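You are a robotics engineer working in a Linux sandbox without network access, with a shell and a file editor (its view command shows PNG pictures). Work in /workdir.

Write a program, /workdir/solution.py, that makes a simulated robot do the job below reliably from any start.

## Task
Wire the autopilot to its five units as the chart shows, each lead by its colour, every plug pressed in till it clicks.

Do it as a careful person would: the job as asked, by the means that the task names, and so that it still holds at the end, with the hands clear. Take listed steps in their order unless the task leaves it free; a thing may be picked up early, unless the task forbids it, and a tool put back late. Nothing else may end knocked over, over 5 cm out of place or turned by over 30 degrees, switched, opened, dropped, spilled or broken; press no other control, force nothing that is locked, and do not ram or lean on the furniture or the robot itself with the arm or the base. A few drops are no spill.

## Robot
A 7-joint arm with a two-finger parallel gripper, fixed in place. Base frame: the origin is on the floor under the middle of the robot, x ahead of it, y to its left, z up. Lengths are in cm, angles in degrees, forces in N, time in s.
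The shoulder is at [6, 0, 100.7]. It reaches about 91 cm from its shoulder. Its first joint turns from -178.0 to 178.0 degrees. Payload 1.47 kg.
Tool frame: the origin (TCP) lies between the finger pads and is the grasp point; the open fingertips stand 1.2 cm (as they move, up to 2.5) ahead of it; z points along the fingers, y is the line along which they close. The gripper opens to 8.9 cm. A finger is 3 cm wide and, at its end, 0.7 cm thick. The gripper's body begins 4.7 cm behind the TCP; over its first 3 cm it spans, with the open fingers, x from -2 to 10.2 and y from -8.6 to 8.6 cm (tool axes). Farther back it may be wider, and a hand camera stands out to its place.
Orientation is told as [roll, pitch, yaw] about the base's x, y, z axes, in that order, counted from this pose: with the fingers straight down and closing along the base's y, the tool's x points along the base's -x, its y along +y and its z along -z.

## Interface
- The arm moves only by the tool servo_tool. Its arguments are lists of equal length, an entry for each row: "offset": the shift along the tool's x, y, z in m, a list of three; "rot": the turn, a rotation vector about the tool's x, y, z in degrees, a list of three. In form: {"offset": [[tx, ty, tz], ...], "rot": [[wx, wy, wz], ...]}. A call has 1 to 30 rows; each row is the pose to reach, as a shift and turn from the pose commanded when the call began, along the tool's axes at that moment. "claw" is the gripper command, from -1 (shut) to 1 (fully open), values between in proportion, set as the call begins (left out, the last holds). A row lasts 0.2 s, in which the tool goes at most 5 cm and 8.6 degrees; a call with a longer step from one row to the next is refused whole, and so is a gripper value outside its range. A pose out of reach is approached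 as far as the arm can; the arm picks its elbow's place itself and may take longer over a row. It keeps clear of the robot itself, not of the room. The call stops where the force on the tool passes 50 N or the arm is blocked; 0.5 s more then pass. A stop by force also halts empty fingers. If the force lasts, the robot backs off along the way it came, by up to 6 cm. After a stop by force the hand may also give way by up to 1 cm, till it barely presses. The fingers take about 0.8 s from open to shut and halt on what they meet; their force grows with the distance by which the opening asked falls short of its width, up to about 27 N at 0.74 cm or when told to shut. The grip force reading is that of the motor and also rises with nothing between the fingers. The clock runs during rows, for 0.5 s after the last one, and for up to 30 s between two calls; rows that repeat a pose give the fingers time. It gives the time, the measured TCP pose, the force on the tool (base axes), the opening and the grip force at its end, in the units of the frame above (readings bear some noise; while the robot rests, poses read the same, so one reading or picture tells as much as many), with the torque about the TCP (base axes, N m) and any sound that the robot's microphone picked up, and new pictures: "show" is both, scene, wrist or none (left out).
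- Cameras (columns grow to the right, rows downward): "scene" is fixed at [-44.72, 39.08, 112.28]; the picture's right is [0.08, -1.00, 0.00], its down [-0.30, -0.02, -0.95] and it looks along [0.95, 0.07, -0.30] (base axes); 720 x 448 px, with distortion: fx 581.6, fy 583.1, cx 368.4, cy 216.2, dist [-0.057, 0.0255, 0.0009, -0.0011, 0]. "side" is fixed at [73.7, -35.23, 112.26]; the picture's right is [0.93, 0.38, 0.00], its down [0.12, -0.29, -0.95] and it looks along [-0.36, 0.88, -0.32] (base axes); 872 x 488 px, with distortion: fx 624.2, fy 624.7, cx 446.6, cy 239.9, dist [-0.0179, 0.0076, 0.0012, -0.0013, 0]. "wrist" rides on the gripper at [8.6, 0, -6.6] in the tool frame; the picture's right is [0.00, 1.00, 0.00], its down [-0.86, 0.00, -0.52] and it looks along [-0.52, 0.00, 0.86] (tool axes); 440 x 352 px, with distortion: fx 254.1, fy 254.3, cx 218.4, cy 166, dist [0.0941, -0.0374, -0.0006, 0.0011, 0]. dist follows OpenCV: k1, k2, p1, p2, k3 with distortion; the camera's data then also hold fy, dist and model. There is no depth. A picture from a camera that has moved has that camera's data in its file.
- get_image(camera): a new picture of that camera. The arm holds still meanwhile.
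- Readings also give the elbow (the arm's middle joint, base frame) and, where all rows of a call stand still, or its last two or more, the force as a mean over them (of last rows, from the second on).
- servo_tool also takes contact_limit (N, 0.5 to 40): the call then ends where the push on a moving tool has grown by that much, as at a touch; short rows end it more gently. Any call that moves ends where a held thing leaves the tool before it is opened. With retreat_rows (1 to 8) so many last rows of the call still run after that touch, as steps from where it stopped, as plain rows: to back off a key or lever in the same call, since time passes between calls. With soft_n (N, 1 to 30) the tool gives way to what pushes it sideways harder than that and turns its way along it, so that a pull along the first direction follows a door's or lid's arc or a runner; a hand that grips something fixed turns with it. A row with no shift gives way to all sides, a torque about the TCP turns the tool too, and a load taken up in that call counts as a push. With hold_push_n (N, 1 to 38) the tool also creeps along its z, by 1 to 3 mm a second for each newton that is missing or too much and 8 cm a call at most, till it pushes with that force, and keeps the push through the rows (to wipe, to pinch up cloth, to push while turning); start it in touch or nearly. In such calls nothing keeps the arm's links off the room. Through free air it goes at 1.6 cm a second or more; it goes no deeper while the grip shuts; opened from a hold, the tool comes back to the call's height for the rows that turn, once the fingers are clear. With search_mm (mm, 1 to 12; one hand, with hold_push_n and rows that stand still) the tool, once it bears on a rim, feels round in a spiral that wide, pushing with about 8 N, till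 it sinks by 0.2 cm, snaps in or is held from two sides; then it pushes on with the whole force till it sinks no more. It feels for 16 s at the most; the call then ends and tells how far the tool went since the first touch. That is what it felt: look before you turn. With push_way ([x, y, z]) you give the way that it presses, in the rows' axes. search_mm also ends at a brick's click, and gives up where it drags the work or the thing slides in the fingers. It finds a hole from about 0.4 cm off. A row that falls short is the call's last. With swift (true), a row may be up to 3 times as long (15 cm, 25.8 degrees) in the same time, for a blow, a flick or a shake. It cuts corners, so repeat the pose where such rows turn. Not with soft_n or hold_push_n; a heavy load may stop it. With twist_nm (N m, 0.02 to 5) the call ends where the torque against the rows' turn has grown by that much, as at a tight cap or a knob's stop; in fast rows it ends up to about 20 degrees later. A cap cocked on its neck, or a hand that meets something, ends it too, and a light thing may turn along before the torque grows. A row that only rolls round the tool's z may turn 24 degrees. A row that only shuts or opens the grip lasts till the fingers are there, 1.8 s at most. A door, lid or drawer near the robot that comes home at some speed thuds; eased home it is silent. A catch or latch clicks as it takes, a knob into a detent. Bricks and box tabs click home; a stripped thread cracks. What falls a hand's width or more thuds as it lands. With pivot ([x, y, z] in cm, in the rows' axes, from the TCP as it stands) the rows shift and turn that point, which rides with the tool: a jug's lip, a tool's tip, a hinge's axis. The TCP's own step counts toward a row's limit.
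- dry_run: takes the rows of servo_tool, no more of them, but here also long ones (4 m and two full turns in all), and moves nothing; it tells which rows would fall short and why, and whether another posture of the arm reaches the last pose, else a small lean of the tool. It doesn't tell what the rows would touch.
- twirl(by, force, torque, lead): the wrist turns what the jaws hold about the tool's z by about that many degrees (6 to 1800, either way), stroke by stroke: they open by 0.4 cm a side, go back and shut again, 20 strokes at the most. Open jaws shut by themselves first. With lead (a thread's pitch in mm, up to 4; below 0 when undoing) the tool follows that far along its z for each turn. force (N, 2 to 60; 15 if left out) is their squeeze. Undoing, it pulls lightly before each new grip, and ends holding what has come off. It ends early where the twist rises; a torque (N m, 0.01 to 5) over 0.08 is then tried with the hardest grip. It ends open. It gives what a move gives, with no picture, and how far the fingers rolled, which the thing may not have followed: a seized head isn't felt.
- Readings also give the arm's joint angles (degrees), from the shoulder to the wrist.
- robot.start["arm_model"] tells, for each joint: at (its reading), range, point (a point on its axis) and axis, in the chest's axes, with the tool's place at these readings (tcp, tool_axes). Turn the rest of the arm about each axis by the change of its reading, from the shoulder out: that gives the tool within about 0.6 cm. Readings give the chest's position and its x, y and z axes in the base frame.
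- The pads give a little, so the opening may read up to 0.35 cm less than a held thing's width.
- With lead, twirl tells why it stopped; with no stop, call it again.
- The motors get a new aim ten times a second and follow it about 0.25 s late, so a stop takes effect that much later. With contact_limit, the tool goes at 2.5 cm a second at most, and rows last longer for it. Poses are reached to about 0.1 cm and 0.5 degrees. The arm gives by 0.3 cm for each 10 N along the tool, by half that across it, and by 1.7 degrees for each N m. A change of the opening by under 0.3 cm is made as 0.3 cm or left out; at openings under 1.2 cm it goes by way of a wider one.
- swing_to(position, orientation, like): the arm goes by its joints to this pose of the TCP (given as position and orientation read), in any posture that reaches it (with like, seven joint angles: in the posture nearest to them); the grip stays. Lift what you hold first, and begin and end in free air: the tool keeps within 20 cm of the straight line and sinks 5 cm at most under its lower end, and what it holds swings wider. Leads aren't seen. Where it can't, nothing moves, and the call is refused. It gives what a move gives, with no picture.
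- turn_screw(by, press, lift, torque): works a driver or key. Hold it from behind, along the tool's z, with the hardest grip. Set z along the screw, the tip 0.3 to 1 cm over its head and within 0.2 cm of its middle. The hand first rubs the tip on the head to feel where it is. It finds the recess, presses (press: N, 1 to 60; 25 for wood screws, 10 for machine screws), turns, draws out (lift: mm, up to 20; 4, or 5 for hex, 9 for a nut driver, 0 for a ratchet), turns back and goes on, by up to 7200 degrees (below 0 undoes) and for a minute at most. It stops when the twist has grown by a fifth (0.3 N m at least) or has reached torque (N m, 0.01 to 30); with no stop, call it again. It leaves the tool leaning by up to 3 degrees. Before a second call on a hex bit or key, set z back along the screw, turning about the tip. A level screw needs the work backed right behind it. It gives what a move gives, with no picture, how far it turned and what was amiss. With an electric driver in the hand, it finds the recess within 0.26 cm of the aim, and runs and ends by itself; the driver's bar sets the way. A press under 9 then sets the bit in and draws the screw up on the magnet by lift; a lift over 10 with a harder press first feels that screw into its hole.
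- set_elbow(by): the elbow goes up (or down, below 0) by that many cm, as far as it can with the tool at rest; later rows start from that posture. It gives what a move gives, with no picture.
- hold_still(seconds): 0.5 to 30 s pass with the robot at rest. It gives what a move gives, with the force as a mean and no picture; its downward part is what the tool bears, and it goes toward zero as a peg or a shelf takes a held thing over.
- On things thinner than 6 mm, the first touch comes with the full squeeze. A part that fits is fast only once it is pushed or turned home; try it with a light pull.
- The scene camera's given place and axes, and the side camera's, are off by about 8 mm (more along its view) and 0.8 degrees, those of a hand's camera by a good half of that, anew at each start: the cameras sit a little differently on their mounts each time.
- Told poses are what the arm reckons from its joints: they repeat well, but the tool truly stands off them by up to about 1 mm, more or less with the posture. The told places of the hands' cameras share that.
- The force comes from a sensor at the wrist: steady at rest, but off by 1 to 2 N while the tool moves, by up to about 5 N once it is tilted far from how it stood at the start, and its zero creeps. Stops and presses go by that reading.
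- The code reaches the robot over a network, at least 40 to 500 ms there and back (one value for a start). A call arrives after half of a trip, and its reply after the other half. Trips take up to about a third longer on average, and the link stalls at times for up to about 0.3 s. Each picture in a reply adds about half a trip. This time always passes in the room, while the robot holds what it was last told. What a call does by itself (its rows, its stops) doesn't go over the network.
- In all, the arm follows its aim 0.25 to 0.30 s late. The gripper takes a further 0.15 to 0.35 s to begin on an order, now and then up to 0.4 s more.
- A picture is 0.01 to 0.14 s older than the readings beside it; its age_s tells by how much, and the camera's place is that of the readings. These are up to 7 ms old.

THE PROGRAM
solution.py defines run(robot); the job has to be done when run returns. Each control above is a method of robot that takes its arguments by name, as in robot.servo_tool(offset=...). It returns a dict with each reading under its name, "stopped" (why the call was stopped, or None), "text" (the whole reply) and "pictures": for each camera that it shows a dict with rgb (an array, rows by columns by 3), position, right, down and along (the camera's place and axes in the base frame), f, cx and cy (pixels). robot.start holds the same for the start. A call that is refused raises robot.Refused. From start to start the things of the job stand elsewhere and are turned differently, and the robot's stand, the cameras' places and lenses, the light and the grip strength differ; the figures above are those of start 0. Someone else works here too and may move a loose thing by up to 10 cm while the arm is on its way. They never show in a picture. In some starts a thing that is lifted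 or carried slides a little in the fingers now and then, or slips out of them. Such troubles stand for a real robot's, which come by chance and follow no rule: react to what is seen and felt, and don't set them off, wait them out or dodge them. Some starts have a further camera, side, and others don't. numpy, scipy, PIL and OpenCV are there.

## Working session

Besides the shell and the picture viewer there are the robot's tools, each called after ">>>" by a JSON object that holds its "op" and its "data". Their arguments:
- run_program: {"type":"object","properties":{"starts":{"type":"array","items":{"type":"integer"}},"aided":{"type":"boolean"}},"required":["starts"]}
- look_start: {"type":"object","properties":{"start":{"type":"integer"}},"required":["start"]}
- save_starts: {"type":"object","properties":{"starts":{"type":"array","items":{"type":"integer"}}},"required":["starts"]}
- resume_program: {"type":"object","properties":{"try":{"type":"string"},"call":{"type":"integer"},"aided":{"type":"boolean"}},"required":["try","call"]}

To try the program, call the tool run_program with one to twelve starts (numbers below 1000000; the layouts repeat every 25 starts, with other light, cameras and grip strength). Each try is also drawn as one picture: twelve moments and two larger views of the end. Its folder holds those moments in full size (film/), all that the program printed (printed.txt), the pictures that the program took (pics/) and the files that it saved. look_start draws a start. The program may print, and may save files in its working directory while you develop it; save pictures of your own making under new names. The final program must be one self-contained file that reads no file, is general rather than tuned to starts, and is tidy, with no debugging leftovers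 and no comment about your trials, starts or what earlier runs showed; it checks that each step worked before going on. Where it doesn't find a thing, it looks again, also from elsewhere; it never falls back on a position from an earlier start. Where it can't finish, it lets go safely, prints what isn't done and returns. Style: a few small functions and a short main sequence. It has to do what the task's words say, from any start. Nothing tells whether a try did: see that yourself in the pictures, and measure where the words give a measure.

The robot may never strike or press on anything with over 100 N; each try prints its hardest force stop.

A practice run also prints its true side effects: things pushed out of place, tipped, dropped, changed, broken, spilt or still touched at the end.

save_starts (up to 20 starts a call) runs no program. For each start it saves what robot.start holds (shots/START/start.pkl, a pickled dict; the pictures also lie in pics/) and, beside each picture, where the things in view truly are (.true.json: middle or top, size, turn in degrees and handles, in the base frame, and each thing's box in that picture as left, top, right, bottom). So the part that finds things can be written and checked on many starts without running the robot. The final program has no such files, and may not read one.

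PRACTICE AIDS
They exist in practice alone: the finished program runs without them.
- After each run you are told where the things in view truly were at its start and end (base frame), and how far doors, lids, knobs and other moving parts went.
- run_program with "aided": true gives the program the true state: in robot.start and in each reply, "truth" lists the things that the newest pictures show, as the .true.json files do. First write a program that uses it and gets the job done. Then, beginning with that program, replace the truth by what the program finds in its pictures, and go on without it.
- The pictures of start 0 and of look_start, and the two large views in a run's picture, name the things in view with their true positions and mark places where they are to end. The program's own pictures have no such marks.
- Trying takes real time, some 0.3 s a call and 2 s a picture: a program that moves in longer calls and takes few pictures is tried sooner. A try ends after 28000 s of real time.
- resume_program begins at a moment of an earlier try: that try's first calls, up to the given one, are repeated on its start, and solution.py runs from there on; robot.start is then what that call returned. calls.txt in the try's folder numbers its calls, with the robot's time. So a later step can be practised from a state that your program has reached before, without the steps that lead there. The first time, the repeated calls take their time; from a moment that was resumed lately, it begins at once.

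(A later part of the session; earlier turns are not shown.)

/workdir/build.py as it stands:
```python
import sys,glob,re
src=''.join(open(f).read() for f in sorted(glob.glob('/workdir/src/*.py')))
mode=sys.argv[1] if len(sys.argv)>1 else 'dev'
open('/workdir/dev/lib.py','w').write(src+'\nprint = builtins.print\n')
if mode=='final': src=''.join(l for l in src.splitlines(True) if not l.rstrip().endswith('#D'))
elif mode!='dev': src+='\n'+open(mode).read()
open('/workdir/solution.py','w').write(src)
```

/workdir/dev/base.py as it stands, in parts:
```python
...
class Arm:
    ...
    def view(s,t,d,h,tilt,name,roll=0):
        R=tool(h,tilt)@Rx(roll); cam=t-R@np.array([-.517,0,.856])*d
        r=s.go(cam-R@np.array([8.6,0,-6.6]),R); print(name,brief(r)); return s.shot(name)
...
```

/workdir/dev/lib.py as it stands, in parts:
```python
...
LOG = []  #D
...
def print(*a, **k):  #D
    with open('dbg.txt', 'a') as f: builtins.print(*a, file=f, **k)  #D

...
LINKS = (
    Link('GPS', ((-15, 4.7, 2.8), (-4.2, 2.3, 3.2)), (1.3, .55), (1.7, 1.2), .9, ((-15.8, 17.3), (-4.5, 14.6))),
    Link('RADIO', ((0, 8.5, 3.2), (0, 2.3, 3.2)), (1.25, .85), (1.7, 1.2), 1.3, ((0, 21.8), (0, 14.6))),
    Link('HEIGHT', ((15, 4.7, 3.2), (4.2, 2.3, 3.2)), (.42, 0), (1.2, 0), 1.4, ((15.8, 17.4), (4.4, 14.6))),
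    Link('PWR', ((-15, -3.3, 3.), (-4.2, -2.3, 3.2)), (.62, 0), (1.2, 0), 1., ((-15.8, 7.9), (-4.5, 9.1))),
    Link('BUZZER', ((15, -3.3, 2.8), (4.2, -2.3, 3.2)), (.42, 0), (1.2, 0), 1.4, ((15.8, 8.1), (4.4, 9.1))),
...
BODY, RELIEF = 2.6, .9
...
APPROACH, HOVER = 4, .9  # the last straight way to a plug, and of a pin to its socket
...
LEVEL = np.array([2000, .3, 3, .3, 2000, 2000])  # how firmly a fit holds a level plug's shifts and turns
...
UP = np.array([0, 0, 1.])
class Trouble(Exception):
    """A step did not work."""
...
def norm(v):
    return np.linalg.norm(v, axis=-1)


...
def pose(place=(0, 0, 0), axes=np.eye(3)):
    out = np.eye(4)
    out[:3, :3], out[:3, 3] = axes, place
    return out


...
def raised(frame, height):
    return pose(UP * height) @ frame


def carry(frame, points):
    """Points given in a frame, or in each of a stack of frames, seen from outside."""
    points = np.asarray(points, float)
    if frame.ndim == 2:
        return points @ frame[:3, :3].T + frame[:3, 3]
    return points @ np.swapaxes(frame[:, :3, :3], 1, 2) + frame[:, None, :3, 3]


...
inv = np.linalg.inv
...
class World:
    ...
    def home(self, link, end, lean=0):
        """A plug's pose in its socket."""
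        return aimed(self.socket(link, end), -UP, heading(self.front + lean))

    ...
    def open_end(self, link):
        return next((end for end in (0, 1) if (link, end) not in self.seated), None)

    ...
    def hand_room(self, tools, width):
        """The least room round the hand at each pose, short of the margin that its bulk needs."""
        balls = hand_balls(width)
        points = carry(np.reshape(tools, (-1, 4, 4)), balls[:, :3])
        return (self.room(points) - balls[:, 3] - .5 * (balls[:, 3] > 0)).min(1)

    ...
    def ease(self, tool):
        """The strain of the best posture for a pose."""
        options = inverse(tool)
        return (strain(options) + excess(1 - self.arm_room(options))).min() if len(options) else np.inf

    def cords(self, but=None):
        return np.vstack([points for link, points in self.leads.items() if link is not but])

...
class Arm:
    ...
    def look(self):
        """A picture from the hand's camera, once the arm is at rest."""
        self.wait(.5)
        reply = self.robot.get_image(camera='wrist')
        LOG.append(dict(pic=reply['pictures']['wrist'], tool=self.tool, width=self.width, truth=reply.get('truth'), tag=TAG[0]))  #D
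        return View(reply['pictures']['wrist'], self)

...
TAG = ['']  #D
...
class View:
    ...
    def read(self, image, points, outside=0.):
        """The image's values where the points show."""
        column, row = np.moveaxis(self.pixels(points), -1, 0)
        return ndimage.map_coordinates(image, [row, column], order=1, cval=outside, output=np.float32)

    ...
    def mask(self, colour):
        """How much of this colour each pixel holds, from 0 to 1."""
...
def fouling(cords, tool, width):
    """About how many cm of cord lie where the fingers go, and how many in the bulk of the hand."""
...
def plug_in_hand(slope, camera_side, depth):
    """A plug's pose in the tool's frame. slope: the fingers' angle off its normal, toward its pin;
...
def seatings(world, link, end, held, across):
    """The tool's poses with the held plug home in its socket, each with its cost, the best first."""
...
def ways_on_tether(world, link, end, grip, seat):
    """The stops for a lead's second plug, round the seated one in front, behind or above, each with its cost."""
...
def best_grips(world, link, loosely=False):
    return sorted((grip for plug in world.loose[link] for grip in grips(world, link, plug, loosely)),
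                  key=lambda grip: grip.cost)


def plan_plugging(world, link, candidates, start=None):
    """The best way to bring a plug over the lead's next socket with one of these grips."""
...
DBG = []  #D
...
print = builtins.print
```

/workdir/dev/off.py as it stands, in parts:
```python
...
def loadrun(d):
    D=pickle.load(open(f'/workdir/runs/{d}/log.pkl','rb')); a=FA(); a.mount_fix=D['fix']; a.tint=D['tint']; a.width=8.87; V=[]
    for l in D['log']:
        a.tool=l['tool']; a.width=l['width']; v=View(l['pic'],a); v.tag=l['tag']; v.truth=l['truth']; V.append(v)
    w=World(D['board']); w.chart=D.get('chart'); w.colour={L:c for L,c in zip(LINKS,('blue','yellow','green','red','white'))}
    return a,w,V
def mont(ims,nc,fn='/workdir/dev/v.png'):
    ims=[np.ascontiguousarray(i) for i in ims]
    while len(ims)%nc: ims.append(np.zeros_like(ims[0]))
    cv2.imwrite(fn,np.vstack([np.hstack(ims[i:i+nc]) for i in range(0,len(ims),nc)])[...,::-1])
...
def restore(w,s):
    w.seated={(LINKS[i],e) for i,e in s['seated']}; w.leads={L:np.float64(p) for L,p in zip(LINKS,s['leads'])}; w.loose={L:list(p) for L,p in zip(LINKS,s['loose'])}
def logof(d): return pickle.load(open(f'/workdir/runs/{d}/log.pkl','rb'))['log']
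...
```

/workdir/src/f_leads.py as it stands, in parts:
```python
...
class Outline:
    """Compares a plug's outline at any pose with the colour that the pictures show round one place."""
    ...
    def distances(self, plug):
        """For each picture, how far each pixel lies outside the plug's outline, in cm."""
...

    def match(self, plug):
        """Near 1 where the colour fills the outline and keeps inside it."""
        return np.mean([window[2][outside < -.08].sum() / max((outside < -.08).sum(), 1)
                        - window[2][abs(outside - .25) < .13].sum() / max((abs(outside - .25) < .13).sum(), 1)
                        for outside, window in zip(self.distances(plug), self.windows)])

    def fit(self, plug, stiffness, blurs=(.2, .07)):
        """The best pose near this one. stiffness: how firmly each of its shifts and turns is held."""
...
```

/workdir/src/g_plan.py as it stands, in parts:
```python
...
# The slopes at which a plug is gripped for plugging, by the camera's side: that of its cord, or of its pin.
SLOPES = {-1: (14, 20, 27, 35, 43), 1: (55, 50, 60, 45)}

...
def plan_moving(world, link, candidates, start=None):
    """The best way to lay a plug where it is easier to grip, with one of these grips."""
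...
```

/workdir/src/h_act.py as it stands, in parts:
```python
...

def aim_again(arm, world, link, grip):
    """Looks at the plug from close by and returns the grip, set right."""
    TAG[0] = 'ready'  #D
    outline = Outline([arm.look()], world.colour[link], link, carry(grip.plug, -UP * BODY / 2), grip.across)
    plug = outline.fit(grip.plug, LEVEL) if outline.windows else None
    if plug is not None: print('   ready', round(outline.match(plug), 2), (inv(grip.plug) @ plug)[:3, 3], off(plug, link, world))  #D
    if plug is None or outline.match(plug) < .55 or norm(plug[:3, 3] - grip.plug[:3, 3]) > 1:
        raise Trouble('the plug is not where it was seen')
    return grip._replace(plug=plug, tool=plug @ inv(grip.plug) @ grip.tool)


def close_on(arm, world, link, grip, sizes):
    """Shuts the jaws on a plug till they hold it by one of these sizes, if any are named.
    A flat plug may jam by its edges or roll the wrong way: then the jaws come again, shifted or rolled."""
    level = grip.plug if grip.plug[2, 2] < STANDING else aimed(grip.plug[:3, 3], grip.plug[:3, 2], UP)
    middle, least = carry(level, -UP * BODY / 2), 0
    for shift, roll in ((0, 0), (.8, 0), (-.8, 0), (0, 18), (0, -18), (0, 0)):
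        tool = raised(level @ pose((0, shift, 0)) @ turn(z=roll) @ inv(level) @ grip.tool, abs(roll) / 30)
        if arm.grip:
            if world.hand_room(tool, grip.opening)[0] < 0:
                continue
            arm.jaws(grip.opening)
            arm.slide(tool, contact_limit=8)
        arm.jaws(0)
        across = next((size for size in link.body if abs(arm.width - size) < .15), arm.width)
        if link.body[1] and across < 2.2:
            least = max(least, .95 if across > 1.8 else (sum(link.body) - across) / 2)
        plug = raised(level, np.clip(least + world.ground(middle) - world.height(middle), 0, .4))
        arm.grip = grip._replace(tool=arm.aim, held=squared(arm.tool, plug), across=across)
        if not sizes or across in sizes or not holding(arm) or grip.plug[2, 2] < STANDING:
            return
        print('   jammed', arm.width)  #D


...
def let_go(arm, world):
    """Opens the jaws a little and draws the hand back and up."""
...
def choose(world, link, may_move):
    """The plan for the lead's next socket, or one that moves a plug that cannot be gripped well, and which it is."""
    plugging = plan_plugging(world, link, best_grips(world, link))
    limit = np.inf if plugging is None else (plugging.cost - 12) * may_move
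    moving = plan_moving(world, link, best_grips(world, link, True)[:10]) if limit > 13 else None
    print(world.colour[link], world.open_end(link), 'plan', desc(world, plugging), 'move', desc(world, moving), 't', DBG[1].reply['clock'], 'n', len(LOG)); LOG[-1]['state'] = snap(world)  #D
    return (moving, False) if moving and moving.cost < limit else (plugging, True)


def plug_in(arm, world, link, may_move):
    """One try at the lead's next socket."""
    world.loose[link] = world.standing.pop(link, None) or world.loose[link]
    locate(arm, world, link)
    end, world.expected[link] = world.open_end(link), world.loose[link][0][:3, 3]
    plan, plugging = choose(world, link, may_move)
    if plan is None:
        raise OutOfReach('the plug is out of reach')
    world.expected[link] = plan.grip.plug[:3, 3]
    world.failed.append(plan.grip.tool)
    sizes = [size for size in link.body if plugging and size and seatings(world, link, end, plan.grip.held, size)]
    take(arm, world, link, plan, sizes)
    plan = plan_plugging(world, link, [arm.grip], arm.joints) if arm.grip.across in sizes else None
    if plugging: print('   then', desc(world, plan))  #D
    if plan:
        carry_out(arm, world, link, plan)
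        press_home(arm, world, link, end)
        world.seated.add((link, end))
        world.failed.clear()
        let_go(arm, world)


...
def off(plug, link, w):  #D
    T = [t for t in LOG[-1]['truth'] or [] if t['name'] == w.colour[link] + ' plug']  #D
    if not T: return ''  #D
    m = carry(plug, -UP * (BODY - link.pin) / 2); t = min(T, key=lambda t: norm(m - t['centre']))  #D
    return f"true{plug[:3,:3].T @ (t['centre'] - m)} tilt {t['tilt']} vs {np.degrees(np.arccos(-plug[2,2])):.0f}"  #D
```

```bash
cd /workdir/dev && cat > t20.py <<'E'
from off import *
import sys
ims=[]
for d,ns in (('030_start203',(37,43,48,53,59,65)),('030_start204',(37,42,48))):
    a,w,V=loadrun(d)
    for n in ns:
        v=V[n]; 
        ims+= [v.rgb, np.repeat(v.mask('yellow')[...,None]*255,3,2).astype(np.uint8)]
ims=[i[90:290,90:350] for i in ims]
mont(ims,6)
E
python3 t20.py
```

```text
(no output)
```

View /workdir/dev/v.png

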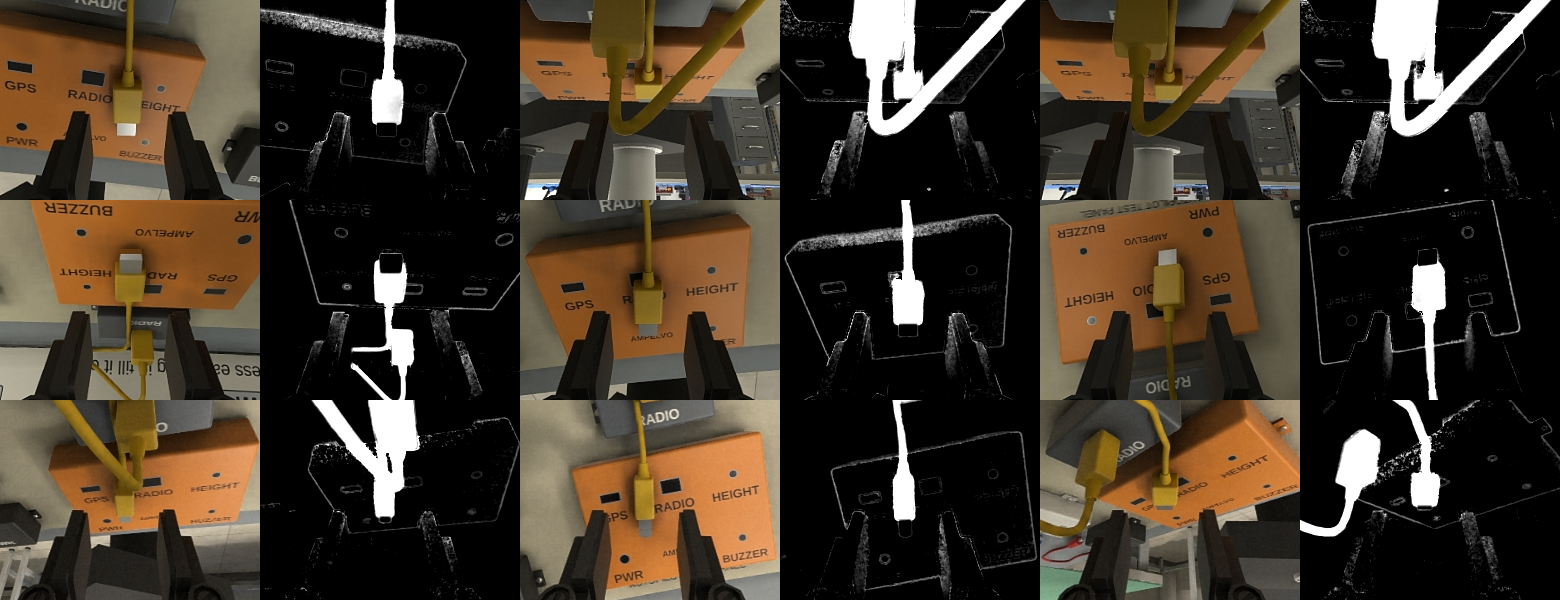

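```bash
cd /workdir/dev && cat > t21.py <<'E'
from off import *
import sys
class A: reply={'clock':0}
DBG.extend([None,A]); LOG.append({})
for d,n in (('030_start203',37),('030_start204',37),('030_start201',31)):
    a,w,V=loadrun(d); restore(w,logof(d)[n-1]['state']); L=LINKS[1]
    print(d)
    for g in best_grips(w,L):
        own = carry(inv(g.plug), w.leads[L]); cords = np.vstack([w.cords(L), w.leads[L][(norm(own[:, :2]) > 1.4) | (abs(own[:, 2] + 3) > 4.5)]])
        S=seatings(w,L,1,g.held,g.across)
        print(f"  c{g.cost:.1f} a{np.degrees(np.arcsin(g.held[2,2])):.0f}{'B' if g.held[0,2]>0 else 'A'} w{g.across} ease{w.ease(g.tool):.1f} foul",fouling(cords,g.tool,g.opening),'seats',[(round(c,1),[round(x[0],1) for x in ways_on_tether(w,L,1,g,s)]) for c,s in S], plan_plugging(w,L,[g]) and round(plan_plugging(w,L,[g]).cost,1))
    for sl,sd in ((14,-1),(20,-1),(27,-1),(35,-1),(43,-1),(45,1),(55,1),(60,1)):
        held=plug_in_hand(sl,sd,.5); out=[]
        for lean in (0,90,180,270):
            tool=w.home(L,1,lean)@inv(held); way=np.array([tool, tool @ pose((0, 0, -APPROACH)), raised(tool, 6)])
            out.append((round(w.hand_room(way,3).min(),1),round(w.ease(tool),1)))
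        if d.endswith('204'): print('    ',sl,sd,out)
E
python3 t21.py 2>&1 | sed 's/np.float64//g'
```

```text
030_start203
  c7.3 a14A w1.7 ease0.0 foul [1.22 0.  ] seats [((8.2), [(0.0), (3.0), (3.0)])] 57.6
  c9.3 a20A w1.7 ease0.0 foul [1.27 0.  ] seats [((11.6), [(0.0), (3.0), (3.0)])] 51.4
  c12.1 a27A w1.7 ease0.0 foul [1.31 0.  ] seats [((10.3), [(0.0), (3.0), (3.0)])] 45.8
  c13.2 a35A w1.7 ease0.0 foul [1.33 0.  ] seats [((5.7), [(0.0), (3.0), (3.0)])] 35.8
030_start204
  c0.9 a20A w1.2 ease0.0 foul [0.16 0.  ] seats [] None
  c1.2 a14A w1.2 ease0.0 foul [0.2 0. ] seats [] None
     14 -1 [((0.3), (3.8)), ((-1.9), (0.2)), ((-13.8), inf), ((-1.5), (0.0))]
     20 -1 [((0.3), (6.8)), ((-0.6), (0.0)), ((-13.7), inf), ((-0.2), (0.0))]
     27 -1 [((0.3), (2.0)), ((0.3), (0.0)), ((-14.4), inf), ((0.3), (0.0))]
     35 -1 [((0.3), (0.4)), ((0.3), (0.0)), ((-11.6), inf), ((0.3), (0.0))]
     43 -1 [((0.3), (0.1)), ((0.3), (0.0)), ((-8.2), (17.4)), ((0.3), (0.0))]
     45 1 [((0.3), (0.1)), ((0.1), (0.0)), ((-7.3), (5.1)), ((0.3), (0.0))]
     55 1 [((0.3), (0.0)), ((0.3), (0.0)), ((-2.9), (0.0)), ((0.3), (0.0))]
     60 1 [((0.3), (0.0)), ((0.3), (0.0)), ((-1.9), (0.0)), ((0.3), (0.0))]
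030_start201
  c7.3 a14A w1.7 ease0.0 foul [1.22 0.  ] seats [((7.4), [(0.0), (3.0), (3.0)])] 31.4
  c8.5 a20A w1.7 ease0.0 foul [1.13 0.  ] seats [((8.2), [(0.0), (3.0), (3.0)])] 29.3
  c10.8 a27A w1.7 ease0.0 foul [1.09 0.  ] seats [((2.0), [(0.0), (3.0), (3.0)])] 23.6
```

```bash
cd /workdir && cat runs/018_*/dbg.txt runs/030_*/dbg.txt runs/016_*/dbg.txt | awk '/ plan /{c=$1 $2} /^   ready/{if($2<0.85) print c, $0}' | cut -c1-120 | sort | head -60; cat runs/018_*/dbg.txt runs/030_*/dbg.txt | grep -c '^   ready'
```

```text
blue0    ready 0.53 [ 0.    0.59 -0.28] true[-0.37 -0.39  0.19] tilt 90 vs 81
blue0    ready 0.64 [-0.    0.32  0.4 ] true[ 0.13 -0.17 -0.44] tilt 90 vs 90
blue0    ready 0.65 [ 0.    0.09 -0.01] true[-0.44 -0.25  0.08] tilt 90 vs 94
blue0    ready 0.71 [ 0.   -0.05  0.06] true[0.28 0.   0.26] tilt 90 vs 90
blue0    ready 0.8 [0.   0.05 0.06] true[ 0.06 -0.06  0.14] tilt 83 vs 80
blue0    ready 0.83 [ 0.    0.03 -0.05] true[-0.03 -0.04  0.13] tilt 90 vs 80
blue0    ready 0.83 [0.   0.12 0.03] true[ 0.16 -0.07  0.05] tilt 84 vs 80
blue0    ready 0.84 [-0.    0.09 -0.27] true[-0.02 -0.21  0.28] tilt 90 vs 90
blue1    ready 0.67 [0.   0.21 0.08] true[ 0.14 -0.34 -0.01] tilt 64 vs 68
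blue1    ready 0.75 [ 0.   -0.05  0.47] true[ 0.35  0.04 -0.26] tilt 90 vs 90
blue1    ready 0.75 [-0.   -0.15 -0.23] true[0.13 0.13 0.39] tilt 90 vs 90
blue1    ready 0.76 [ 0.   -0.06  0.47] true[ 0.35  0.1  -0.31] tilt 90 vs 90
blue1    ready 0.77 [ 0.   -0.04  0.53] true[ 0.35  0.05 -0.36] tilt 90 vs 90
blue1    ready 0.78 [ 0.   -0.07  0.5 ] true[ 0.35  0.07 -0.3 ] tilt 90 vs 90
blue1    ready 0.78 [-0.   -0.02  0.05] true[-0.02 -0.09  0.11] tilt 90 vs 90
blue1    ready 0.79 [ 0.   -0.07  0.52] true[ 0.35  0.06 -0.37] tilt 90 vs 90
blue1    ready 0.79 [-0.   -0.01  0.16] true[ 0.18 -0.18 -0.06] tilt 90 vs 90
blue1    ready 0.79 [0.   0.09 0.  ] true[-0.37  0.03 -0.03] tilt 74 vs 87
green0    ready 0.53 [ 0.   -0.3   0.17] true[ 0.    0.08 -0.1 ] tilt 88 vs 90
green0    ready 0.59 [-0.   -0.09  0.49] true[ 0.07 -0.18 -0.5 ] tilt 101 vs 103
green0    ready 0.6 [-0.   -0.05  0.36] true[ 0.08 -0.18 -0.37] tilt 101 vs 102
green0    ready 0.6 [-0.   -0.08  0.49] true[ 0.06 -0.15 -0.53] tilt 101 vs 102
green0    ready 0.71 [ 0.   -0.03  0.2 ] true[ 0.3   0.09 -0.04] tilt 100 vs 90
green0    ready 0.71 [ 0.   -0.03 -0.19] true[-0.03  0.01  0.42] tilt 80 vs 90
green0    ready 0.71 [-0.    0.01  0.24] true[ 0.12 -0.26 -0.16] tilt 101 vs 100
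green0    ready 0.73 [0.   0.13 0.01] true[ 0.3  -0.3  -0.13] tilt 99 vs 90
green0    ready 0.76 [ 0.   -0.08 -0.42] true[-0.02 -0.03  0.64] tilt 90 vs 90
green0    ready 0.8 [ 0.  -0.   0.1] true[ 0.17 -0.31  0.17] tilt 71 vs 72
green0    ready 0.82 [0.   0.   0.16] true[ 0.3  -0.22 -0.09] tilt 99 vs 90
green0    ready 0.83 [-0.   -0.04  0.24] true[ 0.    0.01 -0.27] tilt 90 vs 90
red0    ready 0.78 [0.   0.02 0.03] true[-0.02 -0.03  0.06] tilt 90 vs 90
red0    ready 0.82 [-0.    0.04 -0.18] true[-0.01  0.01  0.17] tilt 90 vs 90
white0    ready 0.73 [-0.   -0.06 -0.48] true[-0.37  0.1   0.33] tilt 90 vs 102
white1    ready 0.71 [-0.    0.05  0.  ] true[-0.19  0.15 -0.09] tilt 80 vs 81
white1    ready 0.81 [-0.   -0.05  0.03] true[ 0.   -0.24  0.01] tilt 90 vs 90
white1    ready 0.81 [-0.   -0.05 -0.08] true[-0.03 -0.03 -0.07] tilt 87 vs 90
white1    ready 0.81 [-0. -0. -0.] true[-0.03  0.03 -0.07] tilt 88 vs 90
white1    ready 0.83 [-0.   -0.01 -0.02] true[-0.02 -0.02  0.04] tilt 90 vs 90
white1    ready 0.83 [-0.   -0.05  0.02] true[-0.03 -0.01  0.02] tilt 90 vs 90
white1    ready 0.84 [ 0.   -0.03 -0.06] true[ 0.   -0.12  0.04] tilt 88 vs 90
white1    ready 0.84 [-0.   -0.03 -0.06] true[-0.05 -0.03 -0.05] tilt 90 vs 90
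yellow0    ready 0.65 [ 0.   -0.02  0.08] true[0.06 0.24 0.04] tilt 90 vs 85
yellow0    ready 0.72 [ 0.   -0.    0.15] true[-0.    0.07 -0.1 ] tilt 65 vs 68
yellow0    ready 0.78 [ 0.   -1.15  0.23] true[-0.04  0.28 -1.55] tilt 68 vs 89
yellow0    ready 0.79 [0.   0.02 0.08] true[0.22 0.07 0.1 ] tilt 90 vs 89
yellow0    ready 0.8 [0.   0.04 0.03] true[0.24 0.07 0.18] tilt 90 vs 89
yellow0    ready 0.82 [0.   0.   0.12] true[0.4  0.04 0.03] tilt 90 vs 84
yellow0    ready 0.83 [ 0.   -0.02 -0.08] true[ 0.38 -0.01  0.19] tilt 90 vs 90
yellow0    ready 0.83 [0.   0.04 0.07] true[0.18 0.11 0.06] tilt 90 vs 90
yellow0    ready 0.84 [ 0.   -0.01  0.13] true[0.41 0.03 0.04] tilt 90 vs 86
yellow0    ready 0.84 [ 0.   -0.14  1.02] true[0.3  0.16 0.13] tilt 90 vs 93
yellow0    ready 0.84 [-0.   -0.37  0.07] true[ 0.12  0.23 -0.01] tilt 90 vs 90
yellow0    ready 0.84 [0.   0.03 0.1 ] true[0.34 0.05 0.06] tilt 90 vs 85
yellow0    ready 0.84 [0.   0.03 0.1 ] true[0.36 0.03 0.02] tilt 90 vs 85
yellow0    ready 0.84 [0.   0.08 0.08] true[0.23 0.06 0.09] tilt 90 vs 89
yellow1    ready 0.47 [ 0.    0.04 -0.68] true[ 0.02 -0.01  0.85] tilt 90 vs 90
yellow1    ready 0.51 [ 0.   -0.25  0.24] true[-0.03  0.24 -0.11] tilt 90 vs 90
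yellow1    ready 0.51 [ 0.   -1.33  0.17] true[-0.03  0.7  -0.71] tilt 90 vs 90
yellow1    ready 0.75 [ 0.   -0.05  0.08] true[ 0.22  0.11 -0.01] tilt 93 vs 90
yellow1    ready 0.78 [-0.    0.06  0.05] true[-0.05 -0.1   0.04] tilt 76 vs 78
418cat: 'runs/016_*/dbg.txt': No such file or directory
```

```bash
cd /workdir && python3 - <<'E'
p='src/h_act.py'; s=open(p).read()
old=s[s.index("def aim_again("):s.index("def close_on(")]
new='''def aim_again(arm, world, link, grip):
    """Looks at the plug from close by and returns the grip, set right unless the lead's own cord blurs the view."""
    TAG[0] = 'ready'  #D
    outline = Outline([arm.look()], world.colour[link], link, carry(grip.plug, -UP * BODY / 2), grip.across)
    if outline.windows:
        plug = outline.fit(grip.plug, LEVEL)
        print('   ready', round(outline.match(plug), 2), round(outline.match(grip.plug, 0), 2), (inv(grip.plug) @ plug)[:3, 3], off(plug, link, world))  #D
        if outline.match(plug) > .8 and norm(plug[:3, 3] - grip.plug[:3, 3]) < 1:
            return grip._replace(plug=plug, tool=plug @ inv(grip.plug) @ grip.tool)
        if outline.match(grip.plug, strictness=0) > .7:
            return grip
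    raise Trouble('the plug is not where it was seen')


'''
s=s.replace(old,new)
old=s[s.index("    limit = np.inf if plugging is None"):s.index("    print(world.colour[link], world.open_end(link), 'plan'")]
new='''    limit = np.inf if plugging is None else (plugging.cost - 20) * (may_move and plugging.cost > 40)
    moving = plan_moving(world, link, best_grips(world, link, True)[:10]) if limit else None
'''
s=s.replace(old,new)
s=s.replace("""        world.failed.clear()
        let_go(arm, world)
""","""        world.failed.clear()
        let_go(arm, world)
""")
open(p,'w').write(s)
p='src/f_leads.py'; s=open(p).read()
s=s.replace('''    def match(self, plug):
        """Near 1 where the colour fills the outline and keeps inside it."""
        return np.mean([window[2][outside < -.08].sum() / max((outside < -.08).sum(), 1)
                        - window[2][abs(outside - .25) < .13].sum() / max((abs(outside - .25) < .13).sum(), 1)
                        for outside, window in zip(self.distances(plug), self.windows)])
''','''    def match(self, plug, strictness=1):
        """Near 1 where the colour fills the outline and, as strictly as asked, keeps inside it."""
        def share(values):
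            return values.sum() / max(len(values), 1)

        return np.mean([share(colour[outside < -.08]) - strictness * share(colour[abs(outside - .25) < .13])
                        for outside, (_, _, colour, _) in zip(self.distances(plug), self.windows)])
''')
open(p,'w').write(s)
p='src/g_plan.py'; s=open(p).read()
s=s.replace("SLOPES = {-1: (14, 20, 27, 35, 43), 1: (55, 50, 60, 45)}","SLOPES = {-1: (14, 19, 23, 28, 35, 43), 1: (55, 50, 60, 45)}")
open(p,'w').write(s)
E
python3 build.py; cd dev; python3 t21.py 2>&1 | sed 's/np.float64//g' | grep -v '^     '
```

```text
030_start203
  c7.3 a14A w1.7 ease0.0 foul [1.22 0.  ] seats [((8.2), [(0.0), (3.0), (3.0)])] 57.6
  c8.7 a19A w1.7 ease0.0 foul [1.24 0.  ] seats [((10.9), [(0.0), (3.0), (3.0)])] 53.3
  c10.6 a23A w1.7 ease0.0 foul [1.27 0.  ] seats [((14.9), [(0.0), (3.0), (3.0)])] 47.9
  c12.3 a28A w1.7 ease0.0 foul [1.31 0.  ] seats [((9.3), [(0.0), (3.0), (3.0)])] 42.6
  c13.2 a35A w1.7 ease0.0 foul [1.33 0.  ] seats [((5.7), [(0.0), (3.0), (3.0)])] 35.8
030_start204
  c0.9 a19A w1.2 ease0.0 foul [0.16 0.  ] seats [] None
  c0.9 a23A w1.2 ease0.0 foul [0.16 0.  ] seats [((9.0), [(0.0), (3.0), (3.0)])] 13.4
  c1.2 a14A w1.2 ease0.0 foul [0.2 0. ] seats [] None
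030_start201
  c7.3 a14A w1.7 ease0.0 foul [1.22 0.  ] seats [((7.4), [(0.0), (3.0), (3.0)])] 31.4
  c8.3 a19A w1.7 ease0.0 foul [1.18 0.  ] seats [((8.2), [(0.0), (3.0), (3.0)])] 29.5
  c9.8 a23A w1.7 ease0.0 foul [1.13 0.  ] seats [((4.7), [(0.0), (3.0), (3.0)])] 26.0
  c11.0 a28A w1.7 ease0.0 foul [1.09 0.  ] seats [((1.7), [(0.0), (3.0), (3.0)])] 23.4
```

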